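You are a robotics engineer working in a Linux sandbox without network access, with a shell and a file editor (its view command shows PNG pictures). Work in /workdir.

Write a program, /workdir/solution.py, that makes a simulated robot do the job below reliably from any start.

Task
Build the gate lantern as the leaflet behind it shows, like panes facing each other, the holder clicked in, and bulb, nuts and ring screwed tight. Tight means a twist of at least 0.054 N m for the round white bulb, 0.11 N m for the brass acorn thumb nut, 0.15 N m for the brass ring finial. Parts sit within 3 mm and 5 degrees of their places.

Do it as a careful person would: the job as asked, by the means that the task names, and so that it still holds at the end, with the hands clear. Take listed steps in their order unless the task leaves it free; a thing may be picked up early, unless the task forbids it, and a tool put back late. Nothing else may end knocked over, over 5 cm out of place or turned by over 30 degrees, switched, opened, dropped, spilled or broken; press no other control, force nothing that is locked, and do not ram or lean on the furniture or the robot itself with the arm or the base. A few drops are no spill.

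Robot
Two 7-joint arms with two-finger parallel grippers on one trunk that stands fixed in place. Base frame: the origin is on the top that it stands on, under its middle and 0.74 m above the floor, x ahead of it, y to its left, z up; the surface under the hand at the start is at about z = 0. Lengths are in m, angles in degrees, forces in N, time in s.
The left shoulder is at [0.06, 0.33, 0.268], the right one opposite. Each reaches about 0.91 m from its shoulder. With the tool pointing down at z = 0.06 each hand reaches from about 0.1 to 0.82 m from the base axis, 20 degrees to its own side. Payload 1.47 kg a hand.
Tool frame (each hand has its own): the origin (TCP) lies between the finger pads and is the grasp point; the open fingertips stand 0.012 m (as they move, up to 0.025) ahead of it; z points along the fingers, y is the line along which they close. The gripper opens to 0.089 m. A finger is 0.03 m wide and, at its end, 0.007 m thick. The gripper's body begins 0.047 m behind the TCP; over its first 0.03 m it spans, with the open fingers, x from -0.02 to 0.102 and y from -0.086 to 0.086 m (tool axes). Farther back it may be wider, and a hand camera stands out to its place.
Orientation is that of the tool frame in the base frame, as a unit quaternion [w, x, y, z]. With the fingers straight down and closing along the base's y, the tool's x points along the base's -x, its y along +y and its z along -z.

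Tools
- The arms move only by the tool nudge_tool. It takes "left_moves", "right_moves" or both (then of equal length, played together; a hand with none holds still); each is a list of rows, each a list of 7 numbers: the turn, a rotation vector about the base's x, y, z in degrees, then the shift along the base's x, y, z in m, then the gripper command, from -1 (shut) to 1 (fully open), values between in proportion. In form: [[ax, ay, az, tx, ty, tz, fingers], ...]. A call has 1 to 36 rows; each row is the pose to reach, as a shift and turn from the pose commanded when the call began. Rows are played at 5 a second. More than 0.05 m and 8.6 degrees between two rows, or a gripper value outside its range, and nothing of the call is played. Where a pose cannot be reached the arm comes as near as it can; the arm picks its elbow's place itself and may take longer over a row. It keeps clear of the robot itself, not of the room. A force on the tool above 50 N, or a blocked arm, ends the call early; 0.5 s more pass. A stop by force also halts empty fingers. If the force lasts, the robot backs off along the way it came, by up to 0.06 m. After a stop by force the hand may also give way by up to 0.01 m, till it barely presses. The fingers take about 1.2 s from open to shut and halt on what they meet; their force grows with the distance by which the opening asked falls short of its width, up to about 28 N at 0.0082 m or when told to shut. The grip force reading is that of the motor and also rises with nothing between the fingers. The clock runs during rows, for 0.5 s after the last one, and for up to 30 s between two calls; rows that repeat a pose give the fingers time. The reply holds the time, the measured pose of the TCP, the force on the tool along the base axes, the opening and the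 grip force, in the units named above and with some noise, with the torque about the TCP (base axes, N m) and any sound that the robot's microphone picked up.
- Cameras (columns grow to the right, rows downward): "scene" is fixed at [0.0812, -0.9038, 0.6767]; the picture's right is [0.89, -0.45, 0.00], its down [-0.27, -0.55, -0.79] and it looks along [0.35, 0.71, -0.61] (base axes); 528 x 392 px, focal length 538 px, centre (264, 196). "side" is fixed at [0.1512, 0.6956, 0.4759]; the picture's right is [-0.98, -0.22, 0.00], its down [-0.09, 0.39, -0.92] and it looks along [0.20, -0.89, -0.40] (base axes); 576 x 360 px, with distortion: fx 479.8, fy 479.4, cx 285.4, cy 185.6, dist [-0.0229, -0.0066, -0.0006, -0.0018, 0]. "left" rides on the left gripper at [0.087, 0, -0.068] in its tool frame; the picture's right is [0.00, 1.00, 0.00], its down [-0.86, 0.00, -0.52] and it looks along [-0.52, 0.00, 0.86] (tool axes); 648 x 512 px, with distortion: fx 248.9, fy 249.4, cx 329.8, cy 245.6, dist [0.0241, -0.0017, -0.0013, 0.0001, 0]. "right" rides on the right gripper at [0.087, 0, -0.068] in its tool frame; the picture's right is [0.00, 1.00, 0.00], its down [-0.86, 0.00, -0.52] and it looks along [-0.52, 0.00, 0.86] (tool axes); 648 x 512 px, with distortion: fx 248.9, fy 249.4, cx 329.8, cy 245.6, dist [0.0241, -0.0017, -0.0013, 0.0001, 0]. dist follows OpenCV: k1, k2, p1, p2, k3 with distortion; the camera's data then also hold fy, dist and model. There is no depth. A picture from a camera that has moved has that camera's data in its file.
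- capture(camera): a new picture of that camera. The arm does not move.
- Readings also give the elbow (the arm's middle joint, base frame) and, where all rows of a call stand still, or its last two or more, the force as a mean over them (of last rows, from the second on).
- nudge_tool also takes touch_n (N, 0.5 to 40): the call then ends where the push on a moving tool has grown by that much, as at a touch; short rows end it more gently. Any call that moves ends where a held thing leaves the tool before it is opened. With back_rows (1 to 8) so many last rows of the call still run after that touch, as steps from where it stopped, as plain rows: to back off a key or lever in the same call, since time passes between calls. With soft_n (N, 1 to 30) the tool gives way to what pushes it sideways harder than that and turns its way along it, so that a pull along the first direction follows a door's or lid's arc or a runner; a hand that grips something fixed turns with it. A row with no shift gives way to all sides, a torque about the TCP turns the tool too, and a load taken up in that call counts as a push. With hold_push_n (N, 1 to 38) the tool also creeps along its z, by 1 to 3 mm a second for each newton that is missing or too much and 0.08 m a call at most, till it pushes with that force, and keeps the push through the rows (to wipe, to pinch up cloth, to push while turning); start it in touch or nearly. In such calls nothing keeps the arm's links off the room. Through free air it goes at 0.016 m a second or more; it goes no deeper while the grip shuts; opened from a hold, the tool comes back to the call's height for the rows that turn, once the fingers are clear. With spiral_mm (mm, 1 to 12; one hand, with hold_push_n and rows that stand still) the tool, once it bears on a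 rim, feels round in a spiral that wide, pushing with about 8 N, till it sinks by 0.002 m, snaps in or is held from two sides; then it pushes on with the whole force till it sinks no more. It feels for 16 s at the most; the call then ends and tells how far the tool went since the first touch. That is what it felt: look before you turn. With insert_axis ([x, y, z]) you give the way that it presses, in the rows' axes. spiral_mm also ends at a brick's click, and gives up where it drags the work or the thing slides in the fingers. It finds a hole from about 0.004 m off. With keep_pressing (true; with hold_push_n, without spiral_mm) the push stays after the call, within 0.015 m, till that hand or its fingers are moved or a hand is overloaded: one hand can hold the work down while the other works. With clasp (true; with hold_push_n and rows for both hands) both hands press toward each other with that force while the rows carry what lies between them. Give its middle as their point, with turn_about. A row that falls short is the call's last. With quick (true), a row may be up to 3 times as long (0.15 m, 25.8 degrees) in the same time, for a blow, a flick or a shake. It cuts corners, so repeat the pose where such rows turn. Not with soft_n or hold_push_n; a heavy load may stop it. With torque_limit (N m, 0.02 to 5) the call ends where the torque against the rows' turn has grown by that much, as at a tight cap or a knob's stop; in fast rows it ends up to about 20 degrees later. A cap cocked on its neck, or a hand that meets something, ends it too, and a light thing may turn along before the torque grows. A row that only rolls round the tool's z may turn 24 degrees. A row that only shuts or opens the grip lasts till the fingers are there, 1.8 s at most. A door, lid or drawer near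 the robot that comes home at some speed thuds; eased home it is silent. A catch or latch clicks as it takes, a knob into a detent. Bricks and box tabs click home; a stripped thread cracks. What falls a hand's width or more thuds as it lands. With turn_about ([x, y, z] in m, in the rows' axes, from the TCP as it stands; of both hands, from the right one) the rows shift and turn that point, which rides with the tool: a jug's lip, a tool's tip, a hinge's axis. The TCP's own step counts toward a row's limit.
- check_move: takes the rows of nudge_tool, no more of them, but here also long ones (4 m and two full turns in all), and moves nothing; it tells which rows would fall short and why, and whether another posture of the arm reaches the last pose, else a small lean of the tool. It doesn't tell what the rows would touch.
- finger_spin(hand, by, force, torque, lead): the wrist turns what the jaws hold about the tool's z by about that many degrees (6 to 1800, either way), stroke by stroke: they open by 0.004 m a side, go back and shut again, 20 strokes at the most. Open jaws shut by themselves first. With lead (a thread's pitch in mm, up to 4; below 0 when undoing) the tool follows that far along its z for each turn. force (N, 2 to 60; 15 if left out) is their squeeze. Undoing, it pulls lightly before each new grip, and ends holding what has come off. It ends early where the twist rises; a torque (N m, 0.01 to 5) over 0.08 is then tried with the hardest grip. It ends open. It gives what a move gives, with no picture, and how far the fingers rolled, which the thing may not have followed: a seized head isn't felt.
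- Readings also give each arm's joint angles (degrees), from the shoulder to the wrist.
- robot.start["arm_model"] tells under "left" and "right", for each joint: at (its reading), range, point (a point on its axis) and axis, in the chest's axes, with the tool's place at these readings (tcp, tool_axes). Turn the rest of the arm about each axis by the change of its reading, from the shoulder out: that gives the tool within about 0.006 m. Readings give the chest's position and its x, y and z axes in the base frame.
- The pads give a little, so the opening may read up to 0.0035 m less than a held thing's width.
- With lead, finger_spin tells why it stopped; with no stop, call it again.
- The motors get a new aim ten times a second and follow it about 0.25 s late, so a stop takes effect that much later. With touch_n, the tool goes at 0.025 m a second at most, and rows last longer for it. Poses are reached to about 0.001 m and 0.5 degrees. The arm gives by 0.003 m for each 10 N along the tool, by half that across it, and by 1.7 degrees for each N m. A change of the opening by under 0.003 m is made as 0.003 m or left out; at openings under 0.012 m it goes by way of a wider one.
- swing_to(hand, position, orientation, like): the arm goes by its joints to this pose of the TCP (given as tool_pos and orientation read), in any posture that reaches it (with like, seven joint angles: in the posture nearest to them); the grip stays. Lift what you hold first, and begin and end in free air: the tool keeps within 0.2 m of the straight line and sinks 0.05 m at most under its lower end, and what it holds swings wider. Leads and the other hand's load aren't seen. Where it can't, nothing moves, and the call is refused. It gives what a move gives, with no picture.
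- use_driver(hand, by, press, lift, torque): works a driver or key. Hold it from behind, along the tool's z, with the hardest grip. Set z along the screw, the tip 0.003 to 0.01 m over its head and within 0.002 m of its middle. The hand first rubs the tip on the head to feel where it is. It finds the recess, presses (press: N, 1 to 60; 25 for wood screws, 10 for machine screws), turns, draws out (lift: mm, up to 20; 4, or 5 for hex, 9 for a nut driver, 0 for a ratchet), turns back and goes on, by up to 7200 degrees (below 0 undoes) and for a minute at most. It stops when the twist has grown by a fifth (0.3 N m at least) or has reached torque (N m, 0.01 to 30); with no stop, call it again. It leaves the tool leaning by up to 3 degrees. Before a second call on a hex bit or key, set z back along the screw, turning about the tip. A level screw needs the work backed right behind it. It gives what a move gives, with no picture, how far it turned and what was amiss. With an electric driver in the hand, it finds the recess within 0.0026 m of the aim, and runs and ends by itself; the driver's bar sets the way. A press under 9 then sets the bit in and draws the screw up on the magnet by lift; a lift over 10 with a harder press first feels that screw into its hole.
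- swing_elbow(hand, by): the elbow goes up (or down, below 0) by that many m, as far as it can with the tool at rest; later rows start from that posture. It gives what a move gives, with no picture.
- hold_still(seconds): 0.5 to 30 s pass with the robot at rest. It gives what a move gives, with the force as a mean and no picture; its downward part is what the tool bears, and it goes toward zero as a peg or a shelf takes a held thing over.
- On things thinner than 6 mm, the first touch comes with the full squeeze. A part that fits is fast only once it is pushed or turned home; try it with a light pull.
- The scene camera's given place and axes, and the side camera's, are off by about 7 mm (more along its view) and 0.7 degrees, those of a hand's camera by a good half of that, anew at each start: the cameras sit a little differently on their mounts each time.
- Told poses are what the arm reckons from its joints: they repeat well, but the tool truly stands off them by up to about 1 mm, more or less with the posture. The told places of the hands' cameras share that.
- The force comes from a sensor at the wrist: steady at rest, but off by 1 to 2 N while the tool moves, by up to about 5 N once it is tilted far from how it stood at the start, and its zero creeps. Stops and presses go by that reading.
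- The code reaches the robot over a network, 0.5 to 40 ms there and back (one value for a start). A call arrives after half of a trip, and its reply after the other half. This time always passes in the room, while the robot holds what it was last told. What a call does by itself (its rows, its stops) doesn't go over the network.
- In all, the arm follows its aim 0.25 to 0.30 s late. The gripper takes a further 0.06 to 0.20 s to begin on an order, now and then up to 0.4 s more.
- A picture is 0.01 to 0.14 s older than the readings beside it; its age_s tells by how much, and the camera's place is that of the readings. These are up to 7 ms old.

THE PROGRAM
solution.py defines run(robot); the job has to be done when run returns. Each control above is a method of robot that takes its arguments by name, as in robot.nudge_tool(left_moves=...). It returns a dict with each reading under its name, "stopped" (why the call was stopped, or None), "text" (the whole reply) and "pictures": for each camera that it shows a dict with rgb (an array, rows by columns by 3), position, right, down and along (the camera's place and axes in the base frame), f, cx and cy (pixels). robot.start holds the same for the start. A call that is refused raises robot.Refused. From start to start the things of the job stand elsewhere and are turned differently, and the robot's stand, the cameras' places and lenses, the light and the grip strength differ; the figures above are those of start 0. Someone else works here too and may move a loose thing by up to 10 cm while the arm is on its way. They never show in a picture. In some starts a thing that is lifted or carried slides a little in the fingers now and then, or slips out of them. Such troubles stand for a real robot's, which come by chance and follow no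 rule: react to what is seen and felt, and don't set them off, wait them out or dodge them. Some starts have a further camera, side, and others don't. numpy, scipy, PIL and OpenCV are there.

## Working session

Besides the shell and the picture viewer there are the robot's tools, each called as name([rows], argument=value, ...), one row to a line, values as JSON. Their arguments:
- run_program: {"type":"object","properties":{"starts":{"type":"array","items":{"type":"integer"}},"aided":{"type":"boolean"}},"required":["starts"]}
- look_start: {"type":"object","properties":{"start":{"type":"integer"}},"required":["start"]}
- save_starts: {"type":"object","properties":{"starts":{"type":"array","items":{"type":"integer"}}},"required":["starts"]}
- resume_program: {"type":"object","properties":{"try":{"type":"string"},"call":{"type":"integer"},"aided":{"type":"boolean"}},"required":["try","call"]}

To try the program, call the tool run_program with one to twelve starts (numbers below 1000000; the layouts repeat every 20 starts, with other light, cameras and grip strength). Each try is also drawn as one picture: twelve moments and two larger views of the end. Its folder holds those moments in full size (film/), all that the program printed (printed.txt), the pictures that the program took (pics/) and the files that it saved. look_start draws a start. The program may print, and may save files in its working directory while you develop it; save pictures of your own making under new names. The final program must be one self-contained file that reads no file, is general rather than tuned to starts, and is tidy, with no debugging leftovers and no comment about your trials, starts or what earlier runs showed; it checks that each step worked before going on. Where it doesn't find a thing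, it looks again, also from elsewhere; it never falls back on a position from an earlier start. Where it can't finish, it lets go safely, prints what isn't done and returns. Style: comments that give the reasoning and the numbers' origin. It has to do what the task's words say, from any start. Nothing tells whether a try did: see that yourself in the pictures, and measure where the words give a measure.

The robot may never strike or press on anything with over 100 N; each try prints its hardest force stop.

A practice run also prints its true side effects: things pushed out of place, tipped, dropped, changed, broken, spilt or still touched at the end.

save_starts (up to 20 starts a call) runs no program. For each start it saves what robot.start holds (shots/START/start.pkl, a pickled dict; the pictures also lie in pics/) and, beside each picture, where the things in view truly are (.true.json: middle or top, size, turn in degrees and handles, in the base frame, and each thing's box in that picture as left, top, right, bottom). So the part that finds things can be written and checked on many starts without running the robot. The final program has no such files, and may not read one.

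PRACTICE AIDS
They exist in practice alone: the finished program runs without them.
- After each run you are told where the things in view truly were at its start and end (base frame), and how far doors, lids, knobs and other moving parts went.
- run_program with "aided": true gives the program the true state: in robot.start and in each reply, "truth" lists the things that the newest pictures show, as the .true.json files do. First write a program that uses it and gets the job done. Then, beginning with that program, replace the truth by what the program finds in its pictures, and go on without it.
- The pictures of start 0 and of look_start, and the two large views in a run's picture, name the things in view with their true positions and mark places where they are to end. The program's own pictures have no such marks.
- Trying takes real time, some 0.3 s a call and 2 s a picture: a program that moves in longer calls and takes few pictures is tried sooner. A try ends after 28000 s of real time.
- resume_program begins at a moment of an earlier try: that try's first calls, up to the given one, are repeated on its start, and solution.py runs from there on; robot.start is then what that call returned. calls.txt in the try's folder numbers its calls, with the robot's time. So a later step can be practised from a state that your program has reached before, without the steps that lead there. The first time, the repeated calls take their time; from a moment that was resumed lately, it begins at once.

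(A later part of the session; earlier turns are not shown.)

```bash
cd /workdir; cat src/70_builder.py
```

```text
# ---------------------------------------------------------------- the work

STROKE = 145       # the wrist turns this far to either side while screwing; its joint ends at 175 degrees


class Load:
    """A part in a hand: its pose in the tool's frame, and the pose in which it can be put back.
    Once it is on its guide, it is safer let go of than pulled off."""

    def __init__(self, kind, grip, home):
        self.kind, self.grip, self.T, self.home = kind, grip, inv(grip.tool), home
        self.on_guide = False


class Builder:
    def __init__(self, robot):
        self.hands = []
        self.hands += [Hand(robot, name, self.hands) for name in ('right', 'left')]
        self.site, self.misses = None, []

    def other(self, hand):
        return self.hands[hand is self.hands[0]]

    # ---- getting about

    def travel(self, hand, goal):
        """Up, over everything on the board, and down. Empty fingers leave and come along their own length."""
        top = self.site.top if self.site else BOARD + ROD_TOP * MM
        points = gripper_points(0.03)
        if hand.load:
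            points = np.r_[points, apply(hand.load.T, hand.load.kind.skin)]
        level = top + max(-(points @ T[2, :3]).min() for T in (hand.aim, goal)) + 25 * MM
        along_tool = [T[2, 2] < -0.8 and not hand.load for T in (hand.aim, goal)]
        hand.go(*[backed(T, (T[2, 3] - level) / T[2, 2]) if along else raised(T, level - T[2, 3])
                  for T, along in zip((hand.aim, goal), along_tool) if T[2, 3] < level - 2 * MM], goal)

    def park(self, hand):
        rest = pose([0.3, 0.47 * hand.side, 0.3], down(0))
        if np.linalg.norm(hand.p - rest[:3, 3]) > 0.02:
            self.travel(hand, rest)

    # ---- looking

    def overview(self, hand):
        """Pictures of this hand's half of the work top; the camera looks down and back under the hand."""
        self.park(self.other(hand))
        hand.command, views = WIDEST, []
        for x, y, facing in ((0.4, 0.4, 0), (0.25, 0.28, -90), (0.4, 0.22, 0), (0.45, 0.12, -90), (0.4, 0.02, 0)):
            self.travel(hand, pose([x, y * hand.side, 0.26], down(facing * hand.side)))
            views.append(hand.look())
        return views

    def look_round(self, hand, lantern):
        """Pictures of the lantern from four sides."""
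        self.park(self.other(hand))
        centre, views = np.r_[lantern.T[:2, 3], lantern.skin[:, 2].max() + 0.05], []
        for roll in (-135, -45, 45, 135):
            self.travel(hand, pose(centre, down(heading(centre[:2] - hand.shoulder) + roll)))
            views.append(hand.look())
        return views

    def get_bearings(self):
        """Look over the work top, find the base, learn from it how the cameras sit, then find the parts."""
        views = {hand: self.overview(hand) for hand in self.hands}
        for hand, own in views.items():
            hand.wood = wood_colour(own)
            for view in own:
                view.wood = hand.wood
        # Till the cameras' mounts are known, outlines fit less well.
        base = next(iter(Survey(sum(views.values(), [])).find(BASE, least=LIKE / 2)), None)
        if not base:
            raise Trouble('the base is not in sight')
        for hand, own in reversed(views.items()):
            own += self.look_round(hand, base)
            hand.mount, error = calibrate(own[-4:], base)
            print(hand.name, 'mount', (hand.mount[:3, 3] / MM).round(2), rotvec(hand.mount[:3, :3]).round(2), error, base.merit)
            for view in own:
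                view.remount(hand.mount)
            base = refine(base, own[-4:], 10)
            if base.merit < LIKE:
                raise Trouble('the pictures of the base disagree')
        survey = Survey(sum(views.values(), []))
        self.site = Site(survey, pose(base.T[:3, 3], turn(Z, wrap(heading(base.T[:3, 0]), 90))))
        self.site.take_stock(survey)
        self.site.note_carriers(survey)

    def sight_lantern(self, view, blockers=()):
        """The base is loose, and each arm errs in its own way: so it is found anew in the picture at hand."""
        lantern = self.site.lantern
        shifts = patch(3, 0.75)
        T = pose([*lantern.T[:2, 3], BOARD], turn(Z, heading(lantern.T[:3, 0])))
        T = shifted(T, shifts[likeness(lantern.kind.mesh, T, [view], shifts, blockers).argmax()])
        T = fit(lantern.kind.mesh, T, [view], raised(T, 0.06), (2, 2, 0.4, 0.06, 0.06, 1.5), blockers, reaches=(3, 2, 1.5, 1.5))
        merit = likeness(lantern.kind.mesh, T, [view], blockers=blockers)[0]
        print('  lantern', (T[:3, 3] / MM).round(2), rotvec(T[:3, :3]).round(2), round(merit, 2))
        if merit < LIKE:
            raise Trouble('the base is not where it was')
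        lantern.T = T

    def sight_load(self, hand, view):
        """Between the pads a part can slide, and turn about the line along which they close. One picture tells little
        along its line of sight, so a slide is looked for only along the fingers, and must fit clearly better."""
        load, pads = hand.load, view.tool @ pose(Z * 0.015)
        mesh, spread = load.kind.mesh, (1, 0.3, 0.4, 0.3, 0.7, 0.5 if load.kind.period else 0.01)
        slides = np.outer(np.arange(-4, 13) * MM, pads[:3, 2])
        pitches = np.arange(-12, 13, 2)
        turned = [moved(view.tool @ load.T, np.r_[0, 0, 0, 0, pitch, 0], pads) for pitch in pitches]
        scores = np.array([likeness(mesh, T, [view], slides, held_in=view) for T in turned]) - 0.004 * np.abs(pitches)[:, None]
        i, j = np.unravel_index(scores.argmax(), scores.shape)
        fits = [fit(mesh, T, [view], pads, spread, held_in=view) for T in (view.tool @ load.T, shifted(turned[i], slides[j]))]
        merits = [likeness(mesh, T, [view], held_in=view)[0] for T in fits]
        T = fits[int(merits[1] > merits[0] + 0.05)]
        change = inv(view.tool) @ T @ inv(load.T)
        print('  load', ((inv(view.tool) @ T - load.T)[:3, 3] / MM).round(2), rotvec(change[:3, :3]).round(2), np.round(merits, 2), pitches[i], j - 4)
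        load.T = inv(view.tool) @ T

    # ---- taking a part

    def options(self, thing, grips):
        """Hands and grips, first those with the most room round the fingers and the easiest pose. The hand on the
        part's side of the lantern has the first choice, and a hand that is already in place keeps to its plan."""
        around, ground = self.site.obstacles(thing.middle, but=thing), self.site.ground(thing.middle)
        own = self.hands[int(thing.middle[1] > self.site.lantern.T[1, 3])]
        options = []
        for grip in grips:
            tool = thing.T @ grip.tool
            below = min(clearance(tool, grip, ground), 3 * MM)
            room = below and min(clearance(tool, grip, around), ROOMY)
            for hand in self.hands:
                if min(below, room) > 0.4 * MM and hand.strain(tool) < 1:
                    ready = np.linalg.norm(hand.p - tool[:3, 3]) < 0.1 and apart(hand.T, tool) < 6
                    ease = 3 * (hand is own) + 1.5 * ready - 4 * hand.strain(tool) - 3 * self.missed(tool)
                    options.append((room + 1.5 * below + grip.merit + ease * MM, hand, grip))
                    grip.note = round(room / MM, 1), round(below / MM, 1), round(hand.strain(tool), 2)
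        return [option[1:] for option in sorted(options, key=lambda option: -option[0])]

    def choose(self, thing):
        kind = thing.kind
        if thing.upright:
            proper = iter(self.options(thing, fitting_grips(kind, (0, -8, 8, -16, 16, -24, 24))))
        else:
            proper = (option for option in self.options(thing, passing_grips(thing)) if any(taking_over(kind, option[1])))
        option = next(proper, None) or next(iter(self.options(thing, makeshift_grips(thing))), None)
        if not option:
            raise Trouble(f'there is no way to take hold of the {kind.name}')
        hand, grip = option
        print('  grip', hand.name, *grip.note, 'makeshift' * grip.makeshift, round(hand.roll(thing.T @ grip.tool)), round((grip.opening - grip.width) / MM), (grip.tool[:3, 3] / MM).round(1), (thing.T @ grip.tool)[:3, 2].round(2), grip.tool[:3, 0].round(2))
        return option

    def missed(self, tool):
        """How often a grasp like this one has come to nothing."""
        return sum(np.linalg.norm(T[:3, 3] - tool[:3, 3]) < 4 * MM and apart(T, tool) < 10 for T in self.misses)

    def close_in(self, thing):
        """Hover over the part and find it anew from there; returns the hand and grip, planned on that picture."""
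        kind, looked = thing.kind, []
        for _ in range(4):
            hand, grip = self.choose(thing)
            hover = backed(thing.T @ grip.tool, grip.reach(kind) + 12 * MM)
            if hand in looked and apart(hand.T, hover) < 20 and np.linalg.norm(hand.p - hover[:3, 3]) < 25 * MM:
                return hand, grip
            self.park(self.other(hand))
            wider = Grip(grip.tool, grip.opening, min(0.02, max(0.06 - grip.opening, 0)))      # for a free view
            roomy = clearance(hover, wider, self.site.obstacles(thing.middle, but=thing)) > 4 * MM
            hand.command = wider.opening if roomy else grip.opening
            self.travel(hand, hover)
            yaws = (-4, -2, 0, 2, 4) if kind.period or not thing.upright else (0,)
            seen = refine(thing, [hand.look()], 5, yaws, [self.site.lantern.mesh])
            print('  seen', ((seen.T - thing.T)[:3, 3] / MM).round(1), rotvec(seen.T[:3, :3] @ thing.T[:3, :3].T).round(1), round(seen.merit, 2))
            if seen.merit < LIKE:
                raise Trouble(f'the {kind.name} is not where it was')
            thing.T, looked = seen.T, [hand]
        raise Trouble(f'the pictures of the {kind.name} disagree')

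    def take_hold(self, thing):
        hand, grip = self.close_in(thing)
        goal = thing.T @ grip.tool
        hover = backed(goal, grip.reach(thing.kind) + 10 * MM)
        hand.command = grip.opening
        self.misses.append(goal)
        hand.go(hover, hover)
        if hand.feel((goal, 5 * MM)) or np.linalg.norm(hand.p - goal[:3, 3]) > 3 * MM:
            raise Trouble(f'the fingers did not get round the {thing.kind.name}')
        self.close_on(hand, Load(thing.kind, grip, thing.T))
        self.misses.pop()
        self.site.loose.remove(thing)
        return hand

    def close_on(self, hand, load, slack=1.5 * MM):
        hand.squeeze(load.grip.width)
        if not max(load.grip.width - 4 * MM, 1 * MM) < hand.opening < load.grip.width + slack:
            raise Trouble(f'the fingers did not close on the {load.kind.name}')
        hand.load = load

    def vantage(self, hand, point, facing):
        """Go as low over a point as there is room for, and take a picture."""
        T, fingers = pose(point + 0.05 * Z, down(facing)), Grip(np.eye(4), 0.04)
        while clearance(T, fingers, self.site.obstacles(point)) < 9 * MM:
            T = raised(T, 5 * MM)
        self.park(self.other(hand))
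        hand.command = fingers.opening
        self.travel(hand, T)
        return hand.look()

    def tell_ends(self, holder):
        """A lying holder's ends are alike but for their bores: the bulb's is 1.1 mm wider in radius than the stub's."""
        end_for_end = pose(Z * HOLDER.height, turn(Y, 180))
        lead = 0
        for aside in (0, 30, -30):
            for _ in range(2):
                facing = heading(-holder.T[:3, 2]) + aside
                hand = min(self.hands, key=lambda hand: hand.strain(pose(holder.middle, down(facing))))
                view = self.vantage(hand, holder.middle, facing)
                seen = refine(holder, [view], 5, (-4, -2, 0, 2, 4))
                print('  mouth', mouth(view, seen.T), seen.merit)
                if seen.merit < LIKE:
                    raise Trouble('the lamp holder is not where it was')
                holder.T, lead = seen.T @ end_for_end, mouth(view, seen.T) - lead
            if abs(lead) > 0.6:
                break
        if lead < 0:
            holder.T = holder.T @ end_for_end

    def fetch(self, thing):
        """Returns the hand that holds the part the way that it is to be put in."""
        if thing.kind is HOLDER and not thing.upright:
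            self.tell_ends(thing)
        for _ in range(3):
            hand = self.take_hold(thing)
            hand.go(raised(hand.aim, 0.03), step=0.008)
            if not hand.load.grip.makeshift:
                return hand if thing.upright else self.hand_over(hand)
            thing = self.set_down(hand, self.open_place(hand, thing.T))
        raise Trouble(f'the {thing.kind.name} cannot be taken the right way')

    def open_place(self, hand, T):
        """A pose for the part in hand like T, but on a free spot of the board in easy reach."""
        thing = Thing(hand.load.kind, T)
        lowest = np.r_[thing.middle[:2], thing.skin[:, 2].min()]
        size = np.linalg.norm((thing.skin - lowest)[:, :2], axis=1).max()
        spots = self.site.free_spots(size, lowest)
        return next(place for place in (shifted(T, spot - lowest) for spot in spots)
                    if hand.strain(place @ inv(hand.load.T)) < 0.9 and hand.strain(pose(place[:3, 3], down(0))) < 0.3)

    def set_down(self, hand, T):
        goal, thing = T @ inv(hand.load.T), Thing(hand.load.kind, T)
        self.travel(hand, raised(goal, 0.035))
        hand.feel((raised(goal, 12 * MM), 5 * MM), (raised(goal, -8 * MM), 1.5 * MM), touch=3)
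        self.let_go(hand)
        self.site.loose.append(thing)
        return thing

    def hand_over(self, giver):
        """The two tools meet in an upright V, each from its own side."""
        taker, load = self.other(giver), giver.load
        kind = load.kind
        ways = load.grip.tool[:3, 2], -Z
        across, under = unit(ways[0] - ways[1]), unit(ways[0] + ways[1])
        R = np.array([-giver.side * Y, -Z, giver.side * X]).T @ np.array([across, under, np.cross(across, under)])
        place = pose([0.36, 0, self.site.top + 0.11], R)
        self.travel(giver, place @ load.grip.tool)
        self.sight_load(giver, giver.look())
        grip = max(taking_over(kind, load.grip), key=lambda o: o[1] + o[0].merit - 4 * MM * taker.strain(place @ o[0].tool))[0]
        over = grip.reach(kind) + 12 * MM
        taker.command = min(grip.opening + 0.02, 0.06)
        taker.go(backed(place @ grip.tool, over + 0.08), backed(place @ grip.tool, over))
        view, fingers = taker.look(), [gripper_mesh(giver.opening).at(giver.T)]
        T, shifts = giver.T @ load.T, patch(4, 1) @ place[:3, :3].T
        T = shifted(T, shifts[likeness(kind.mesh, T, [view], shifts, fingers).argmax()])
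        T = fit(kind.mesh, T, [view], giver.T @ pose(Z * 0.015), (1.5, 1.5, 1.5, 5 if kind.period else 0.5, 5, 0.5), fingers)
        print('  offered', ((T - giver.T @ load.T)[:3, 3] / MM).round(1), rotvec(giver.T[:3, :3].T @ T[:3, :3] @ load.T[:3, :3].T).round(1), likeness(kind.mesh, T, [view], blockers=fingers))
        taker.command = grip.opening
        taker.go(backed(T @ grip.tool, over), backed(T @ grip.tool, over))
        if taker.feel((T @ grip.tool, 5 * MM)):
            raise Trouble(f'the fingers met something by the {kind.name}')
        self.close_on(taker, Load(kind, grip, None), slack=4 * MM)      # the part may sit askew till the giver lets go
        giver.load = None
        giver.fingers(load.grip.opening)
        giver.go(backed(giver.aim, 0.03), step=0.01)
        giver.go(backed(giver.aim, 0.07))
        self.park(giver)
        return taker

    # ---- putting it in

    def facing_for(self, hand, seat):
        """The seat's pose, turned in one of the ways that come to the same, with room for the gripper.
        A thread begins with the wrist wound back as far as it goes."""
        load, points = hand.load, self.site.obstacles(self.site.lantern.T[:3, 3])
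        options = []
        for yaw in range(0, 360, 5 if load.kind in THREADS else load.kind.period or 15):
            T = self.site.place(seat) @ pose(R=turn(Z, yaw))
            tool = self.site.lantern.T @ T @ inv(load.T)
            if load.kind in THREADS:
                options.append((-abs(hand.roll(tool) - STROKE), T))
            else:
                options.append((min(clearance(tool, load.grip, points), ROOMY) - 4 * MM * hand.strain(tool), T))
        print('  place score', round(max(o[0] for o in options) / MM, 1))
        return max(options, key=lambda option: option[0])[1]

    def line_up(self, hand, seat):
        """Bring the part just over its guide; returns its place on the base and the tool's pose with it seated."""
        place = self.facing_for(hand, seat)
        clear = (25 if seat.kind in (AMBER, OPAL) else 12) * MM
        self.travel(hand, raised(self.site.lantern.T @ place @ inv(hand.load.T), seat.entry + clear))
        for _ in range(3):
            view = hand.look()
            self.sight_load(hand, view)
            self.sight_lantern(view, [hand.load.kind.mesh.at(view.tool @ hand.load.T)])
            goal = self.site.lantern.T @ place @ inv(hand.load.T)
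            error = np.linalg.norm(goal[:2, 3] - hand.p[:2])
            hand.go(raised(goal, seat.entry + 5 * MM), step=0.01)
            if error < 1.5 * MM:
                break
        return place, goal

    def peck(self, hand, seat, goal):
        """Peck for the way onto the guide; returns the seated pose, shifted to the line that went in, or None.
        Sliding about under pressure would drag and twist the loose parts, so the hand lifts between tries.
        Each miss makes the places round it less likely, and the next try goes to the likeliest left."""
        places = patch(4, 0.25)
        belief = (1 + ((places[:, :2] / (1.6 * MM, 1 * MM)) ** 2).sum(1)) ** -2

        def catches(place):
            """The chance that a try at this place goes in, for each place where the guide may be."""
            return np.exp(-(((places - place)[:, :2] / seat.window) ** 2).sum(1) ** 2)

        for attempt in range(20):
            line = shifted(goal, goal[:3, :3] @ max(places, key=lambda place: catches(place) @ belief))
            if attempt:
                hand.go(raised(hand.aim, 3 * MM), raised(line, hand.aim[2, 3] + 3 * MM - line[2, 3]))
            hand.feel((raised(line, seat.caught - 3 * MM), 1 * MM if seat.entry - seat.caught < 0.01 else 2.5 * MM), touch=3)
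            here = goal[:3, :3].T @ (hand.p - goal[:3, 3]) * [1, 1, 0]
            print('  peck', (here[:2] / MM).round(1), 'short', round((hand.p[2] - goal[2, 3]) / MM, 1), 'entry', seat.entry / MM)
            if hand.p[2] - goal[2, 3] < seat.caught:
                return shifted(goal, goal[:3, :3] @ here)
            if hand.p[2] - goal[2, 3] > seat.entry + 2.5 * MM:      # too early a touch: the part has slid in the fingers
                break
            belief *= 1 - 0.85 * catches(here)
        return None

    def thread_on(self, hand, seat):
        """Get the part onto its guide; returns its place on the base and the tool's pose with it seated."""
        for _ in range(3):
            place, goal = self.line_up(hand, seat)
            line = self.peck(hand, seat, goal)
            if line is not None:
                hand.load.on_guide = True
                return place, line
            hand.go(raised(hand.aim, 10 * MM), step=0.005)
        raise Trouble(f'the {seat.kind.name} finds no way in')

    def slide_home(self, hand, line):
        """Along the guide till the part stops, easing off sideways where it binds."""
        short = hand.p[2] - line[2, 3]
        for _ in range(4):
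            legs = [(raised(line, 8 * MM), 5 * MM)] if short > 12 * MM else []
            hand.feel(*legs, (raised(line, -6 * MM), 1.5 * MM), touch=6)
            before, short = short, hand.p[2] - line[2, 3]
            print('  short', round(short / MM, 1), hand.force, hand.moment, ((hand.p - line[:3, 3]) / MM).round(1))
            if short < 1.5 * MM or before - short < 0.7 * MM:
                break
            line = shifted(line, hand.force * [1, 1, 0] * 0.15 * MM)        # the arm gives 0.15 mm for each N

    def stroke(self, hand, foot, angle, step, sink=0.0, **limit):
        """Turn the part about its own axis and follow the thread down; returns how far, and what stopped it."""
        pitch, facing = THREADS[hand.load.kind].pitch, heading(hand.T[:3, 0])
        angles = np.arange(step, max(min(angle, hand.roll(hand.T) + STROKE), step) + 0.1, step)
        stop = hand.play([raised(foot @ pose(R=turn(Z, -a)) @ inv(foot) @ hand.aim, -sink * min(a / 60, 1) - pitch * a / 360)
                          for a in angles], **limit)
        turned = (facing - heading(hand.T[:3, 0]) + 20) % 360 - 20
        print('  stroke', round(turned), step, limit, round(((hand.T @ hand.load.T)[2, 3] - foot[2, 3]) / MM, 1), hand.force, hand.moment, bool(stop))
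        return turned, stop

    def screw_down(self, hand, foot, counted):
        """Stroke by stroke till the twist rises. The hand stops 0.3 s late, so it goes slowly where the seat may be
        near: in the last third of a turn if the turns were counted from the thread's start, else all the way."""
        thread = THREADS[hand.load.kind]
        height = (hand.T @ hand.load.T)[2, 3] - foot[2, 3]
        left = 360 * (thread.length if counted else height) / thread.pitch
        if counted or height > thread.length - 2 * MM:
            if hand.roll(hand.T) < 0:
                self.regrip(hand, raised(foot, height))
            # A growing push draws the part to the middle of its countersink, where the thread takes it.
            left -= self.stroke(hand, foot, 2 * STROKE, 8, sink=max(height - thread.length, 0 if counted else 1 * MM) + 1 * MM)[0]
        while left > -900:
            if hand.roll(hand.T) < 40 - STROKE or angle_between(hand.T[:3, 2], -Z) > 2.5:
                self.regrip(hand, raised(foot, max(left, 0) / 360 * thread.pitch))
            far = counted and left > 130
            turned, stop = self.stroke(hand, foot, left - 90 if far else 360, 16 if far else 6, torque_limit=thread.seated)
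            left -= max(turned, 10)
            if stop and (left < 130 or not counted):
                print('  seated with', round(left), 'left')
                return
        raise Trouble(f'the {hand.load.kind.name} does not come to its seat')

    def tighten(self, hand, foot):
        """A slow turn must meet a fifth more than the twist asked for. The stop at that twist pulls the part back a
        little, so a last turn follows that nothing stops."""
        thread = THREADS[hand.load.kind]
        for _ in range(4):
            if hand.roll(hand.T) < 60 + thread.last - STROKE:
                self.regrip(hand, foot)
            hand.wait(hand.T)
            stop = self.stroke(hand, foot, 60, thread.pace, torque_limit=1.2 * thread.tight)[1]
            self.stroke(hand, foot, thread.last, 2 * thread.pace)
            if stop:
                return
        raise Trouble(f'the {hand.load.kind.name} does not come tight')

    def regrip(self, hand, T):
        """Open, roll the wrist back on the axis of the part at T and take hold again. Rolls may be 24 degrees a row."""
        load, hand.load = hand.load, None
        load.grip = grip = load.grip.straight
        load.T = inv(grip.tool)
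        tool = pose(T[:3, 3] + Z * grip.tool[2, 3], down(lean_and_facing(hand.T[:3, :3])[1]))
        back = STROKE - hand.roll(tool)
        back -= back % (load.kind.period or 1)
        hand.command = (2 * RING.radius if load.kind is RING else grip.width) + 9 * MM
        rolls = [tool @ pose(R=turn(Z, -a)) for a in np.linspace(0, back, int(back / 23.5) + 2)]
        if hand.play([hand.aim] + hand.line(hand.aim, tool) + rolls[1:]):
            raise Trouble(f'the fingers met something by the {load.kind.name}')
        self.close_on(hand, load, slack=3 * MM)

    def let_go(self, hand):
        opening, hand.load = hand.load.grip.opening, None
        hand.fingers(opening)
        hand.go(raised(hand.aim, 0.03), step=0.01)

    def confirm(self, hand, seat, place):
        """See that the part is in its place, and add it to the lantern's model as it sits there."""
        kind, lantern = seat.kind, self.site.lantern
        hand.fingers(max(hand.command, 0.05))
        view = hand.look()
        self.sight_lantern(view, [kind.mesh.at(lantern.T @ place)])
        T, heights = lantern.T @ place, np.outer(np.arange(0, 9) * MM, Z)
        T = shifted(T, heights[likeness(kind.mesh, T, [view], heights, [lantern.mesh]).argmax()])
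        T = fit(kind.mesh, T, [view], T, (1, 1, 0.7, 0.2, 0.2, 2 if kind.period else 0.01), [lantern.mesh], reaches=(3, 2, 1.5, 1.5))
        thing = Thing(kind, T, likeness(kind.mesh, T, [view], blockers=[lantern.mesh])[0])
        print('  CONFIRM', kind.name, ((inv(lantern.T) @ T - seat.T)[:3, 3] / MM).round(1), round(apart(inv(lantern.T) @ T, place), 1), round(thing.merit, 2))
        if thing.merit < LIKE or self.site.height_over(seat, thing) > HOME:
            raise Trouble(f'the {kind.name} is not seen in its place')
        self.site.fill(seat, inv(lantern.T) @ T)

    def fit_part(self, seat):
        site, kind = self.site, seat.kind
        thing = site.part_for(seat)
        height = site.height_over(seat, thing)      # after trouble it may be on its guide already
        if kind not in THREADS and height < HOME:
            site.loose.remove(thing)
            return site.fill(seat, inv(site.lantern.T) @ thing.T)
        half_on = kind in THREADS and height < seat.caught
        if half_on:
            hand = self.take_hold(thing)
            hand.load.on_guide = True
            foot = raised(thing.T, -height)
            place, line = inv(site.lantern.T) @ foot, foot @ inv(hand.load.T)
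        else:
            hand = self.fetch(thing)
            place, line = self.thread_on(hand, seat)
        if kind in THREADS:
            foot = pose((line @ hand.load.T)[:3, 3])
            self.screw_down(hand, foot, counted=not half_on)
            self.tighten(hand, foot)
        else:
            self.slide_home(hand, line)
            if kind is HOLDER and not hand.press(line):
                raise Trouble('the lamp holder does not click')
        place = place @ pose(R=turn(Z, heading(hand.T[:3, 0]) - heading(line[:3, 0])))
        self.let_go(hand)
        self.confirm(hand, seat, place)

    # ---- when something goes wrong

    def put_back(self, hand):
        """Where it came from; but what stood on a peg, or came from the other hand, is stood on the board."""
        load, home = hand.load, hand.load.home
        hand.go(raised(hand.aim, 0.02), step=0.005)
        if home is None or load.kind in (POST, DISC) and Thing(load.kind, home).upright:
            home = self.open_place(hand, pose(hand.p, turn(Z, heading((down(0) @ load.T[:3, :3])[:, 0]))) if home is None else home)
        self.set_down(hand, home)

    def clear_hands(self):
        """Empty hands back off first: one may be round the part that the other holds."""
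        for hand in sorted(self.hands, key=lambda hand: hand.load is not None):
            hand.aim = hand.T
            if hand.load and hand.load.on_guide:
                self.let_go(hand)
            elif hand.load:
                self.put_back(hand)
            elif hand.p[2] < 0.29:
                hand.fingers(min(max(hand.command, hand.opening + 8 * MM, 14 * MM), WIDEST))
                hand.go(backed(hand.aim, 0.03), step=0.01)
            self.park(hand)

    def look_again(self):
        site = self.site
        views = [view for hand in self.hands for view in self.overview(hand)]
        site.find_lantern(Survey(views))
        hand = min(self.hands, key=lambda hand: hand.strain(pose(site.lantern.T[:3, 3], down(0))))
        close = self.look_round(hand, site.lantern)
        site.lantern.T = refine(site.lantern, close, 3).T
        site.take_stock(Survey(views + close), site.on_guide(close))

    def persist(self, step, *arguments):
        """Try a step; after trouble, clear the hands, see how things stand now, and try again."""
        for attempt in range(7):
            try:
                if attempt:
                    self.clear_hands()
                    if self.site:
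                        self.look_again()
                return step(*arguments)
            except Trouble as trouble:
                print(f'Trouble: {trouble}.')
        raise Trouble('seven attempts at one step failed')


def run(robot):
    builder = Builder(robot)
    try:
        builder.persist(builder.get_bearings)
        for seat in SEATS:
            builder.persist(builder.fit_part, seat)
        print('The lantern is built.')
    except Trouble as trouble:
        done = builder.site.filled if builder.site else ()
        print(f'Giving up, as {trouble}. Not fitted:', ', '.join(seat.kind.name for seat in SEATS if seat not in done))
    try:
        builder.clear_hands()
    except Trouble as trouble:
        print(f'The hands could not be cleared: {trouble}.')
```

```bash
cd /workdir; cat src/10_geometry.py src/20_gripper.py src/30_vision.py
```

```text
import copy
import itertools
from functools import cached_property, lru_cache

import cv2
import numpy as np
from scipy import ndimage
from scipy.optimize import least_squares
from scipy.spatial import cKDTree
from scipy.spatial.transform import Rotation

MM = 0.001
X, Y, Z = np.eye(3)


# ---------------------------------------------------------------- poses

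def turn(axis, degrees):
    return Rotation.from_rotvec(np.asarray(axis, float) * degrees, degrees=True).as_matrix()


def pose(p=(0, 0, 0), R=np.eye(3)):
    T = np.eye(4)
    T[:3, :3], T[:3, 3] = R, p
    return T


def inv(T):
    return pose(-T[:3, :3].T @ T[:3, 3], T[:3, :3].T)


def apply(T, points):
    return np.asarray(points, float) @ T[:3, :3].T + T[:3, 3]


def shifted(T, d):
    return pose(T[:3, 3] + d, T[:3, :3])


def raised(T, height):
    return shifted(T, Z * height)


def backed(T, distance):
    """A tool's pose drawn back along its own z."""
    return shifted(T, -T[:3, 2] * distance)


def unit(v):
    v = np.asarray(v, float)
    return v / np.maximum(np.linalg.norm(v, axis=-1, keepdims=True), 1e-12)


def rotvec(R):
    return Rotation.from_matrix(R).as_rotvec(degrees=True)


def apart(A, B):
    """The angle between two poses."""
    return float(np.linalg.norm(rotvec(A[:3, :3] @ B[:3, :3].T)))


def wrap(angle, period=360):
    return (angle + period / 2) % period - period / 2


def heading(v):
    return float(np.degrees(np.arctan2(v[1], v[0])))


def angle_between(a, b):
    return float(np.degrees(np.arccos(np.clip(unit(a) @ unit(b), -1, 1))))


def swing(a, b):
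    """The smallest rotation that takes direction a to direction b."""
    return turn(unit(np.cross(a, b)), angle_between(a, b))


# ---------------------------------------------------------------- shapes

class Mesh:
    """Edges (two ends and the two faces' normals) and triangles of a solid."""

    def __init__(self, ends, normals, tris, tri_normals):
        self.ends, self.normals, self.tris, self.tri_normals = ends, normals, tris, tri_normals
        # Faces that meet at over 23 degrees show a line even where both are in view.
        self.crease = (normals[:, 0] * normals[:, 1]).sum(1) < np.cos(np.radians(23))

    def __add__(self, other):
        return Mesh(*(np.concatenate(pair) for pair in zip(self.arrays(), other.arrays())))

    def arrays(self):
        return self.ends, self.normals, self.tris, self.tri_normals

    def at(self, T):
        R = T[:3, :3]
        return Mesh(apply(T, self.ends), self.normals @ R.T, apply(T, self.tris), self.tri_normals @ R.T)

    def skin(self, spacing=2.5 * MM):
        """Points all over the faces, one in each cube of that size."""
        clouds = []
        for tri in self.tris:
            n = int(np.linalg.norm(tri - tri[[1, 2, 0]], axis=1).max() / spacing) + 1
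            u, v = np.triu_indices(n + 1)
            clouds.append(np.c_[u, v - u, n - v] / n @ tri)
        points = np.concatenate([self.tris.reshape(-1, 3)] + clouds)
        return points[np.unique((points / spacing).round(), axis=0, return_index=True)[1]]


def loft(rings):
    """A skin over closed rings of points (mm), anticlockwise, listed from below round the outside."""
    p = np.asarray(rings, float) * MM
    q = np.roll(p, -1, axis=1)
    normal = unit(np.cross(q[1:] - p[:-1], p[1:] - q[:-1]))
    for band in normal:
        if np.all(np.abs(band[:, 2]) > 0.9999):     # a flat cap, also over a grooved outline
            band[:] = Z * np.sign(band[:, 2].sum())
    ends = np.concatenate([np.stack([p[1:-1], q[1:-1]], 2), np.stack([q[:-1], q[1:]], 2)]).reshape(-1, 2, 3)
    sides = np.concatenate([np.stack([normal[:-1], normal[1:]], 2),
                            np.stack([normal, np.roll(normal, -1, axis=1)], 2)]).reshape(-1, 2, 3)
    tris = np.concatenate([np.stack([p[:-1], q[:-1], q[1:]], 2), np.stack([p[:-1], q[1:], p[1:]], 2)]).reshape(-1, 3, 3)
    real = np.linalg.norm(ends[:, 0] - ends[:, 1], axis=1) > 1e-7
    solid = np.linalg.norm(np.cross(tris[:, 1] - tris[:, 0], tris[:, 2] - tris[:, 0]), axis=1) > 1e-12
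    return Mesh(ends[real], sides[real], tris[solid], np.tile(normal.reshape(-1, 3), (2, 1))[solid])


def lathe(profile, sides=32):
    """A solid from its (radius, height) outline in mm; with few sides the radius is that of the flats."""
    a = (np.arange(sides) + 0.5) * 2 * np.pi / sides
    k = 1 / np.cos(np.pi / sides) if sides <= 8 else 1 / np.cos(np.pi / sides) ** 0.5
    return loft([np.c_[k * r * np.cos(a), k * r * np.sin(a), np.full(sides, z)] for r, z in profile])


def prism(outline, z0, z1):
    o = np.asarray(outline, float)
    mid = o * 0 + o.mean(0)
    return loft([np.c_[xy, np.full(len(o), z)] for xy, z in ((mid, z0), (o, z0), (o, z1), (mid, z1))])


def box(x0, x1, y0, y1, z0, z1):
    return prism([(x0, y0), (x1, y0), (x1, y1), (x0, y1)], z0, z1)


def bore(radius, z):
    """The mouth of a hole in a level face."""
    return lathe([(radius + 0.01, z), (radius, z), (radius, z - 0.01)], 20)


def fourfold(mesh):
    copies = [mesh.at(pose(R=turn(Z, a))) for a in (0, 90, 180, 270)]
    return sum(copies[1:], copies[0])


# ---------------------------------------------------------------- the gripper's shape

WIDEST = 88.8 * MM
CAMERA_SEAT = pose([0.087, 0, -0.068], np.array([[0, 1, 0], [-0.8549, 0, -0.5188], [-0.5188, 0, 0.8549]]).T)


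def fingertip(opening):
    """How far the fingertips stand ahead of the TCP: 12 mm when open, up to 25 mm on their 55 mm links."""
    return -0.030 + np.sqrt(0.055 ** 2 - (0.0355 - (WIDEST - opening) / 2) ** 2)


def gripper_boxes(opening):
    """Boxes (mm, tool frame) round pads, finger backs, knuckles, body and camera, measured on side views."""
    y, t = opening / MM / 2, fingertip(opening) / MM
    finger = [(-15, 15, y, y + 7, t - 42, t), (-9, 9, y, y + 13, t - 42, t - 9),
              (-16, 16, y + 1, y + 28, t - 56, t - 42), (-16, 16, y + 1, y + 49, t - 95, t - 56)]
    mirrored = [(x0, x1, -y1, -y0, z0, z1) for x0, x1, y0, y1, z0, z1 in finger]
    return finger + mirrored + [(-22, 22, -53, 53, -80, -47), (-38, 38, -53, 53, -190, -80),
                                (-56, -33, -14, 14, -120, -83), (70, 108, -12, 12, -102, -58)]


def gripper_mesh(opening):
    boxes = [box(*b) for b in gripper_boxes(opening)]
    return sum(boxes[1:], boxes[0])


@lru_cache(maxsize=32)
def gripper_points(opening):
    """Points on the gripper's boxes, about 5 mm apart."""
    clouds = []
    for b in gripper_boxes(opening):
        axes = [np.linspace(lo, hi, int((hi - lo) / 5) + 2) for lo, hi in zip(b[::2], b[1::2])]
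        grid = np.stack(np.meshgrid(*axes, indexing='ij'), -1)
        skin = np.ones(grid.shape[:3], bool)
        skin[1:-1, 1:-1, 1:-1] = False
        clouds.append(grid[skin])
    return np.concatenate(clouds) * MM


def down(facing):
    """The tool pointing straight down, its camera on the side that this heading names."""
    return turn(Z, facing) @ np.diag([1.0, -1.0, -1.0])


def lean_and_facing(R):
    """A tool's orientation as down(facing) followed by a lean (rotation vector)."""
    lean = swing(-Z, R[:, 2])
    return rotvec(lean), heading(lean.T @ R[:, 0])


# ---------------------------------------------------------------- pictures

def ramp(value, start, end):
    return np.clip((value - start) / (end - start), 0, 1)


def sample(image, uv):
    """Values of an image at pixel positions of any shape; zero outside."""
    flat = np.asarray(uv, np.float32).reshape(-1, 2)
    padded = np.resize(flat, (len(flat) // 1024 + 1, 1024, 2))      # OpenCV takes no long single row
    values = cv2.remap(image, padded, None, cv2.INTER_LINEAR).reshape(-1, *image.shape[2:])
    return values[:len(flat)].reshape(*np.shape(uv)[:-1], *image.shape[2:])


class View:
    """A hand camera's picture, with the camera's pose: the told one times the error of its mount."""

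    def __init__(self, picture, mount, opening):
        axes = np.array([picture['right'], picture['down'], picture['along']], float).T
        self.told = pose(picture['position'], Rotation.from_matrix(axes).as_matrix())
        self.tool = self.told @ inv(CAMERA_SEAT)
        self.focal = np.array([picture['f'], picture.get('fy', picture['f'])], float)
        self.centre = np.array([picture['cx'], picture['cy']], float) - 0.5     # told from the first pixel's corner
        self.dist = np.asarray(picture.get('dist', np.zeros(5)), float)
        self.smooth = cv2.GaussianBlur(np.asarray(picture['rgb'], np.float32), (0, 0), 0.6)
        self.opening, self.wood = opening, None
        self.remount(mount)

    def remount(self, mount):
        self.T = self.told @ mount
        self.free = self.beside_gripper(margin=9 if np.array_equal(mount, np.eye(4)) else 2)

    @property
    def eye(self):
        return self.T[:3, 3]

    def beside_gripper(self, margin):
        """The pixels that the own fingers and the gripper's body (the lowest sixth) leave free."""
        covered = np.zeros(self.smooth.shape[:2], np.uint8)
        for b in gripper_boxes(self.opening)[:8]:
            corners = np.array(list(itertools.product(b[:2], b[2:4], b[4:]))) * MM
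            cv2.fillConvexPoly(covered, cv2.convexHull(self.project(apply(self.tool, corners)).round().astype(int)), 1)
        covered[len(covered) * 5 // 6:] = 1
        return cv2.dilate(covered, np.ones((2 * margin + 1,) * 2)) == 0

    def project(self, points):
        """Pixel columns and rows; points behind the camera or far aside land outside the picture."""
        c = apply(inv(self.T), points)
        depth = np.maximum(c[..., 2], 1e-6)
        x, y = np.clip(c[..., 0] / depth, -2, 2), np.clip(c[..., 1] / depth, -2, 2)
        k1, k2, p1, p2, k3 = self.dist
        r2 = x * x + y * y
        k = 1 + r2 * (k1 + r2 * (k2 + r2 * k3))
        bent = np.stack([x * k + 2 * p1 * x * y + p2 * (r2 + 2 * x * x),
                         y * k + p1 * (r2 + 2 * y * y) + 2 * p2 * x * y], -1)
        return bent * self.focal + self.centre

    def inside(self, uv):
        return np.all((uv > 3) & (uv < np.array(self.free.shape[::-1]) - 4), axis=-1)

    def sees(self, points):
        uv = self.project(points)
        return self.inside(uv) & (sample(self.free.view(np.uint8), uv) > 0)

    def hidden(self, points, mesh, slack=0.7 * MM):
        """Which points lie behind a face of the mesh."""
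        towards = ((self.eye - mesh.tris[:, 0]) * mesh.tri_normals).sum(1) > 0
        tris = (mesh.tris[towards] - self.eye).astype(np.float32)
        ray = (points - self.eye).astype(np.float32)
        if not len(tris) or not len(ray):
            return np.zeros(len(ray), bool)
        # The ray's weights on the three corners: all positive inside, summing to over 1 behind.
        duals = np.cross(tris[:, [1, 2, 0]], tris[:, [2, 0, 1]])
        volume = (duals[:, 0] * tris[:, 0]).sum(1)
        duals = (duals / np.where(np.abs(volume) < 1e-14, 1e-14, volume)[:, None, None]).transpose(1, 2, 0).copy()
        limit = 1 + slack / np.linalg.norm(ray, axis=1, keepdims=True)
        behind = np.zeros(len(ray), bool)
        for k in range(0, len(ray), 64):
            a, b, c = (ray[k:k + 64] @ duals[i] for i in range(3))
            behind[k:k + 64] = ((a > 0) & (b > 0) & (c > 0) & (a + b + c > limit[k:k + 64])).any(1)
        return behind

    def outline(self, mesh, blockers=(), held=False, spacing=2.5):
        """Points on the mesh's visible lines, some pixels apart, the lines' directions and, on its rim, the way out.
        A held thing may lie in front of the fingers, so there these count as one more blocker."""
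        a, b = mesh.ends[:, 0], mesh.ends[:, 1]
        facing = np.einsum('ijk,ik->ij', mesh.normals, self.eye - (a + b) / 2) > 0
        drawn = np.flatnonzero((facing[:, 0] != facing[:, 1]) | (facing[:, 0] & mesh.crease))
        length = np.minimum(np.linalg.norm(self.project(a[drawn]) - self.project(b[drawn]), axis=1), 600) / spacing
        ends = np.cumsum(length)
        marks = np.arange(0.5, ends[-1], 1.0) if len(ends) else np.zeros(0)
        k = np.searchsorted(ends, marks)
        edge, t = drawn[k], 1 - (ends[k] - marks) / length[k]
        points = a[edge] + t[:, None] * (b - a)[edge]
        keep = self.inside(self.project(points)) if held else self.sees(points)
        for solid in (mesh, *blockers, *([gripper_mesh(self.opening).at(self.tool)] if held else [])):
            keep[keep] = ~self.hidden(points[keep], solid)
        edge = edge[keep]
        return points[keep], unit(b - a)[edge], mesh.normals[edge].sum(1) * (facing[edge, :1] != facing[edge, 1:])

    def across(self, points, directions):
        """Pixels of the points, their lines' normals in the picture, and the pixels gained per metre of shift."""
        uv = self.project(points)
        normal = unit(self.project(points + 1e-4 * directions) - uv)[:, ::-1] * [1, -1]
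        return uv, normal, np.stack([(self.project(points + 1e-4 * e) - uv) / 1e-4 for e in (X, Y, Z)], 1)

    def edges_near(self, uv, normal, reach):
        """For each point the offset (pixels along its normal) and strength of the best colour step within reach."""
        s = np.arange(-reach - 1.5, reach + 1.51, 0.5)
        line = uv[:, None] + s[None, :, None] * normal[:, None]
        tangent = (normal[:, ::-1] * [1, -1])[:, None]
        profile = sum(cv2.remap(self.smooth, (line + k * tangent).astype(np.float32), None, cv2.INTER_CUBIC,
                                borderMode=cv2.BORDER_REPLICATE) for k in (-1, 0, 1)) / 3
        step = np.linalg.norm(profile[:, 2:] - profile[:, :-2], axis=2)
        before, here, after = step[:, :-2], step[:, 1:-1], step[:, 2:]
        s = s[2:-2]
        merit = np.where((here >= before) & (here > after), np.sqrt(here) * np.exp(-0.7 * (s / reach) ** 2), 0)
        i = (np.arange(len(uv)), merit.argmax(1))
        bend = np.minimum(before[i] - 2 * here[i] + after[i], -1e-6)
        offset = s[i[1]] + np.clip(0.25 * (before[i] - after[i]) / bend, -0.25, 0.25)
        return offset, np.where(merit[i] > 0, here[i], 0)

    @cached_property
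    def grain(self):
        """The way that lines run at each pixel, as the cosine and sine of twice their normal's angle; short
        where the contrast is low. Clutter averages out to nothing in it."""
        gx, gy = (cv2.Sobel(self.smooth, cv2.CV_32F, *d) / 8 for d in ((1, 0), (0, 1)))
        xx, yy, xy = (cv2.GaussianBlur(product.sum(2), (0, 0), 0.8) for product in (gx * gx, gy * gy, gx * gy))
        return np.dstack([xx - yy, 2 * xy]) / (xx + yy + 7.0 ** 2)[..., None]

    def agreement(self, uv, normal):
        twice = np.stack([normal[:, 0] ** 2 - normal[:, 1] ** 2, 2 * normal[:, 0] * normal[:, 1]], 1)
        return (sample(self.grain, uv) * twice).sum(-1)

    def colour(self, name):
        """How well each pixel fits a material. The tints are logarithms of ratios to the board's wood, which
        takes out the light and the camera's cast; the limits lie between the materials' measured clusters."""
        red, light, blue = np.moveaxis(np.log(self.smooth / self.wood + 0.03), 2, 0)
        red, blue = red - light, blue - light
        grey = ramp(blue, 0.05, 0.13) * ramp(red + blue, -0.05, 0.02)
        return {'grey': lambda: grey * ramp(light, -0.4, -0.1),
                'white': lambda: grey * ramp(light, -0.1, 0.25),
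                'black': lambda: np.maximum(grey * ramp(light, 0, -0.3), ramp(light, -0.8, -1.2) * ramp(red, 0.1, 0)),
                'copper': lambda: ramp(red, 0.12, 0.25) * ramp(blue + 1.3 * red, -0.05, 0.1),
                'brown': lambda: ramp(red, 0.03, 0.09) * ramp(red, 0.3, 0.2) * ramp(blue, -0.3, -0.2),
                'amber': lambda: ramp(blue, -0.1, -0.3) * ramp(blue + 1.3 * red, 0.05, -0.1) * ramp(red, 0, 0.1),
                'brass': lambda: ramp(blue, -0.06, -0.25) * ramp(blue + 1.3 * red, 0, -0.15) * ramp(red, -0.2, -0.1),
                'wood': lambda: ramp(np.hypot(red, blue), 0.12, 0.06),
                'vivid': lambda: ramp(np.maximum(np.abs(red), blue), 0.4, 0.55)}[name]().astype(np.float32)


# ---------------------------------------------------------------- fitting a shape to pictures

def moved(T, step, pivot):
    """T after a step (mm and degrees, along the pivot's axes) about the pivot."""
    return pivot @ pose(step[:3] * MM, turn(step[3:], 1)) @ inv(pivot) @ T


def fit(mesh, T, views, pivot, spread, blockers=(), held_in=None, reaches=(4, 3, 2, 1.5, 1.5)):
    """The pose near T at which the mesh's lines lie on the pictures' edges.
    spread tells how far off T may be, in mm and degrees along the pivot's axes. Blur makes things look some
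    0.4 pixels larger or smaller all round; that is a seventh unknown, or it would be taken for nearness."""
    total, prior = np.zeros(7), np.r_[spread, 0.4] ** -2.0
    for reach in reaches:
        A, b = np.diag(prior), -prior * total
        for view in views:
            points, directions, outward = view.outline(mesh.at(T), blockers, view is held_in)
            if len(points) < 5:
                continue
            uv, normal, rate = view.across(points, directions)
            rate = np.einsum('nij,nj->ni', rate, normal)
            grows = np.sign((rate * outward).sum(1))
            offset, strength = view.edges_near(uv + total[6] * grows[:, None] * normal, normal, reach)
            rate = rate @ pivot[:3, :3]
            J = np.c_[rate * MM, np.radians(np.cross(apply(inv(pivot), points), rate)), grows]
            # Faint and far-off edges count for little. Points on lines that run alike share their errors, so
            # that any number of them tell no more than ten would: a short edge holds its own against a long one.
            trust = ramp(strength, 3, 28) ** 2
            degree = np.degrees(np.arctan2(*normal.T)).round().astype(int) % 180
            alike = ndimage.convolve1d(np.bincount(degree, trust, 180), np.ones(29), mode='wrap')[degree]
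            weight = trust / (1 + (2.5 * offset / reach) ** 2) ** 2 / (1 + alike / 10) / 0.35 ** 2
            A += J.T @ (J * weight[:, None])
            b += J.T @ (weight * offset)
        step = np.linalg.solve(A, b)
        T, total = moved(T, step[:6], pivot), total + step
    return T


def likeness(mesh, T, views, shifts=np.zeros((1, 3)), blockers=(), held_in=None):
    """How well the mesh's lines run along the pictures' own, from 0 (clutter) to 1, for each shift of T."""
    total, count = np.zeros(len(shifts)), 0
    for view in views:
        points, directions, _ = view.outline(mesh.at(T), blockers, view is held_in)
        if len(points):
            uv, normal, rate = view.across(points, directions)
            total += view.agreement(uv + np.einsum('si,nij->snj', shifts, rate), normal).sum(1)
            count += len(points)
    return total / max(count, 25)


def patch(half, step):
    """Level shifts on a square grid."""
    s = np.arange(-half, half + step / 2, step)
    return np.array([(x, y, 0) for x in s for y in s]) * MM
```

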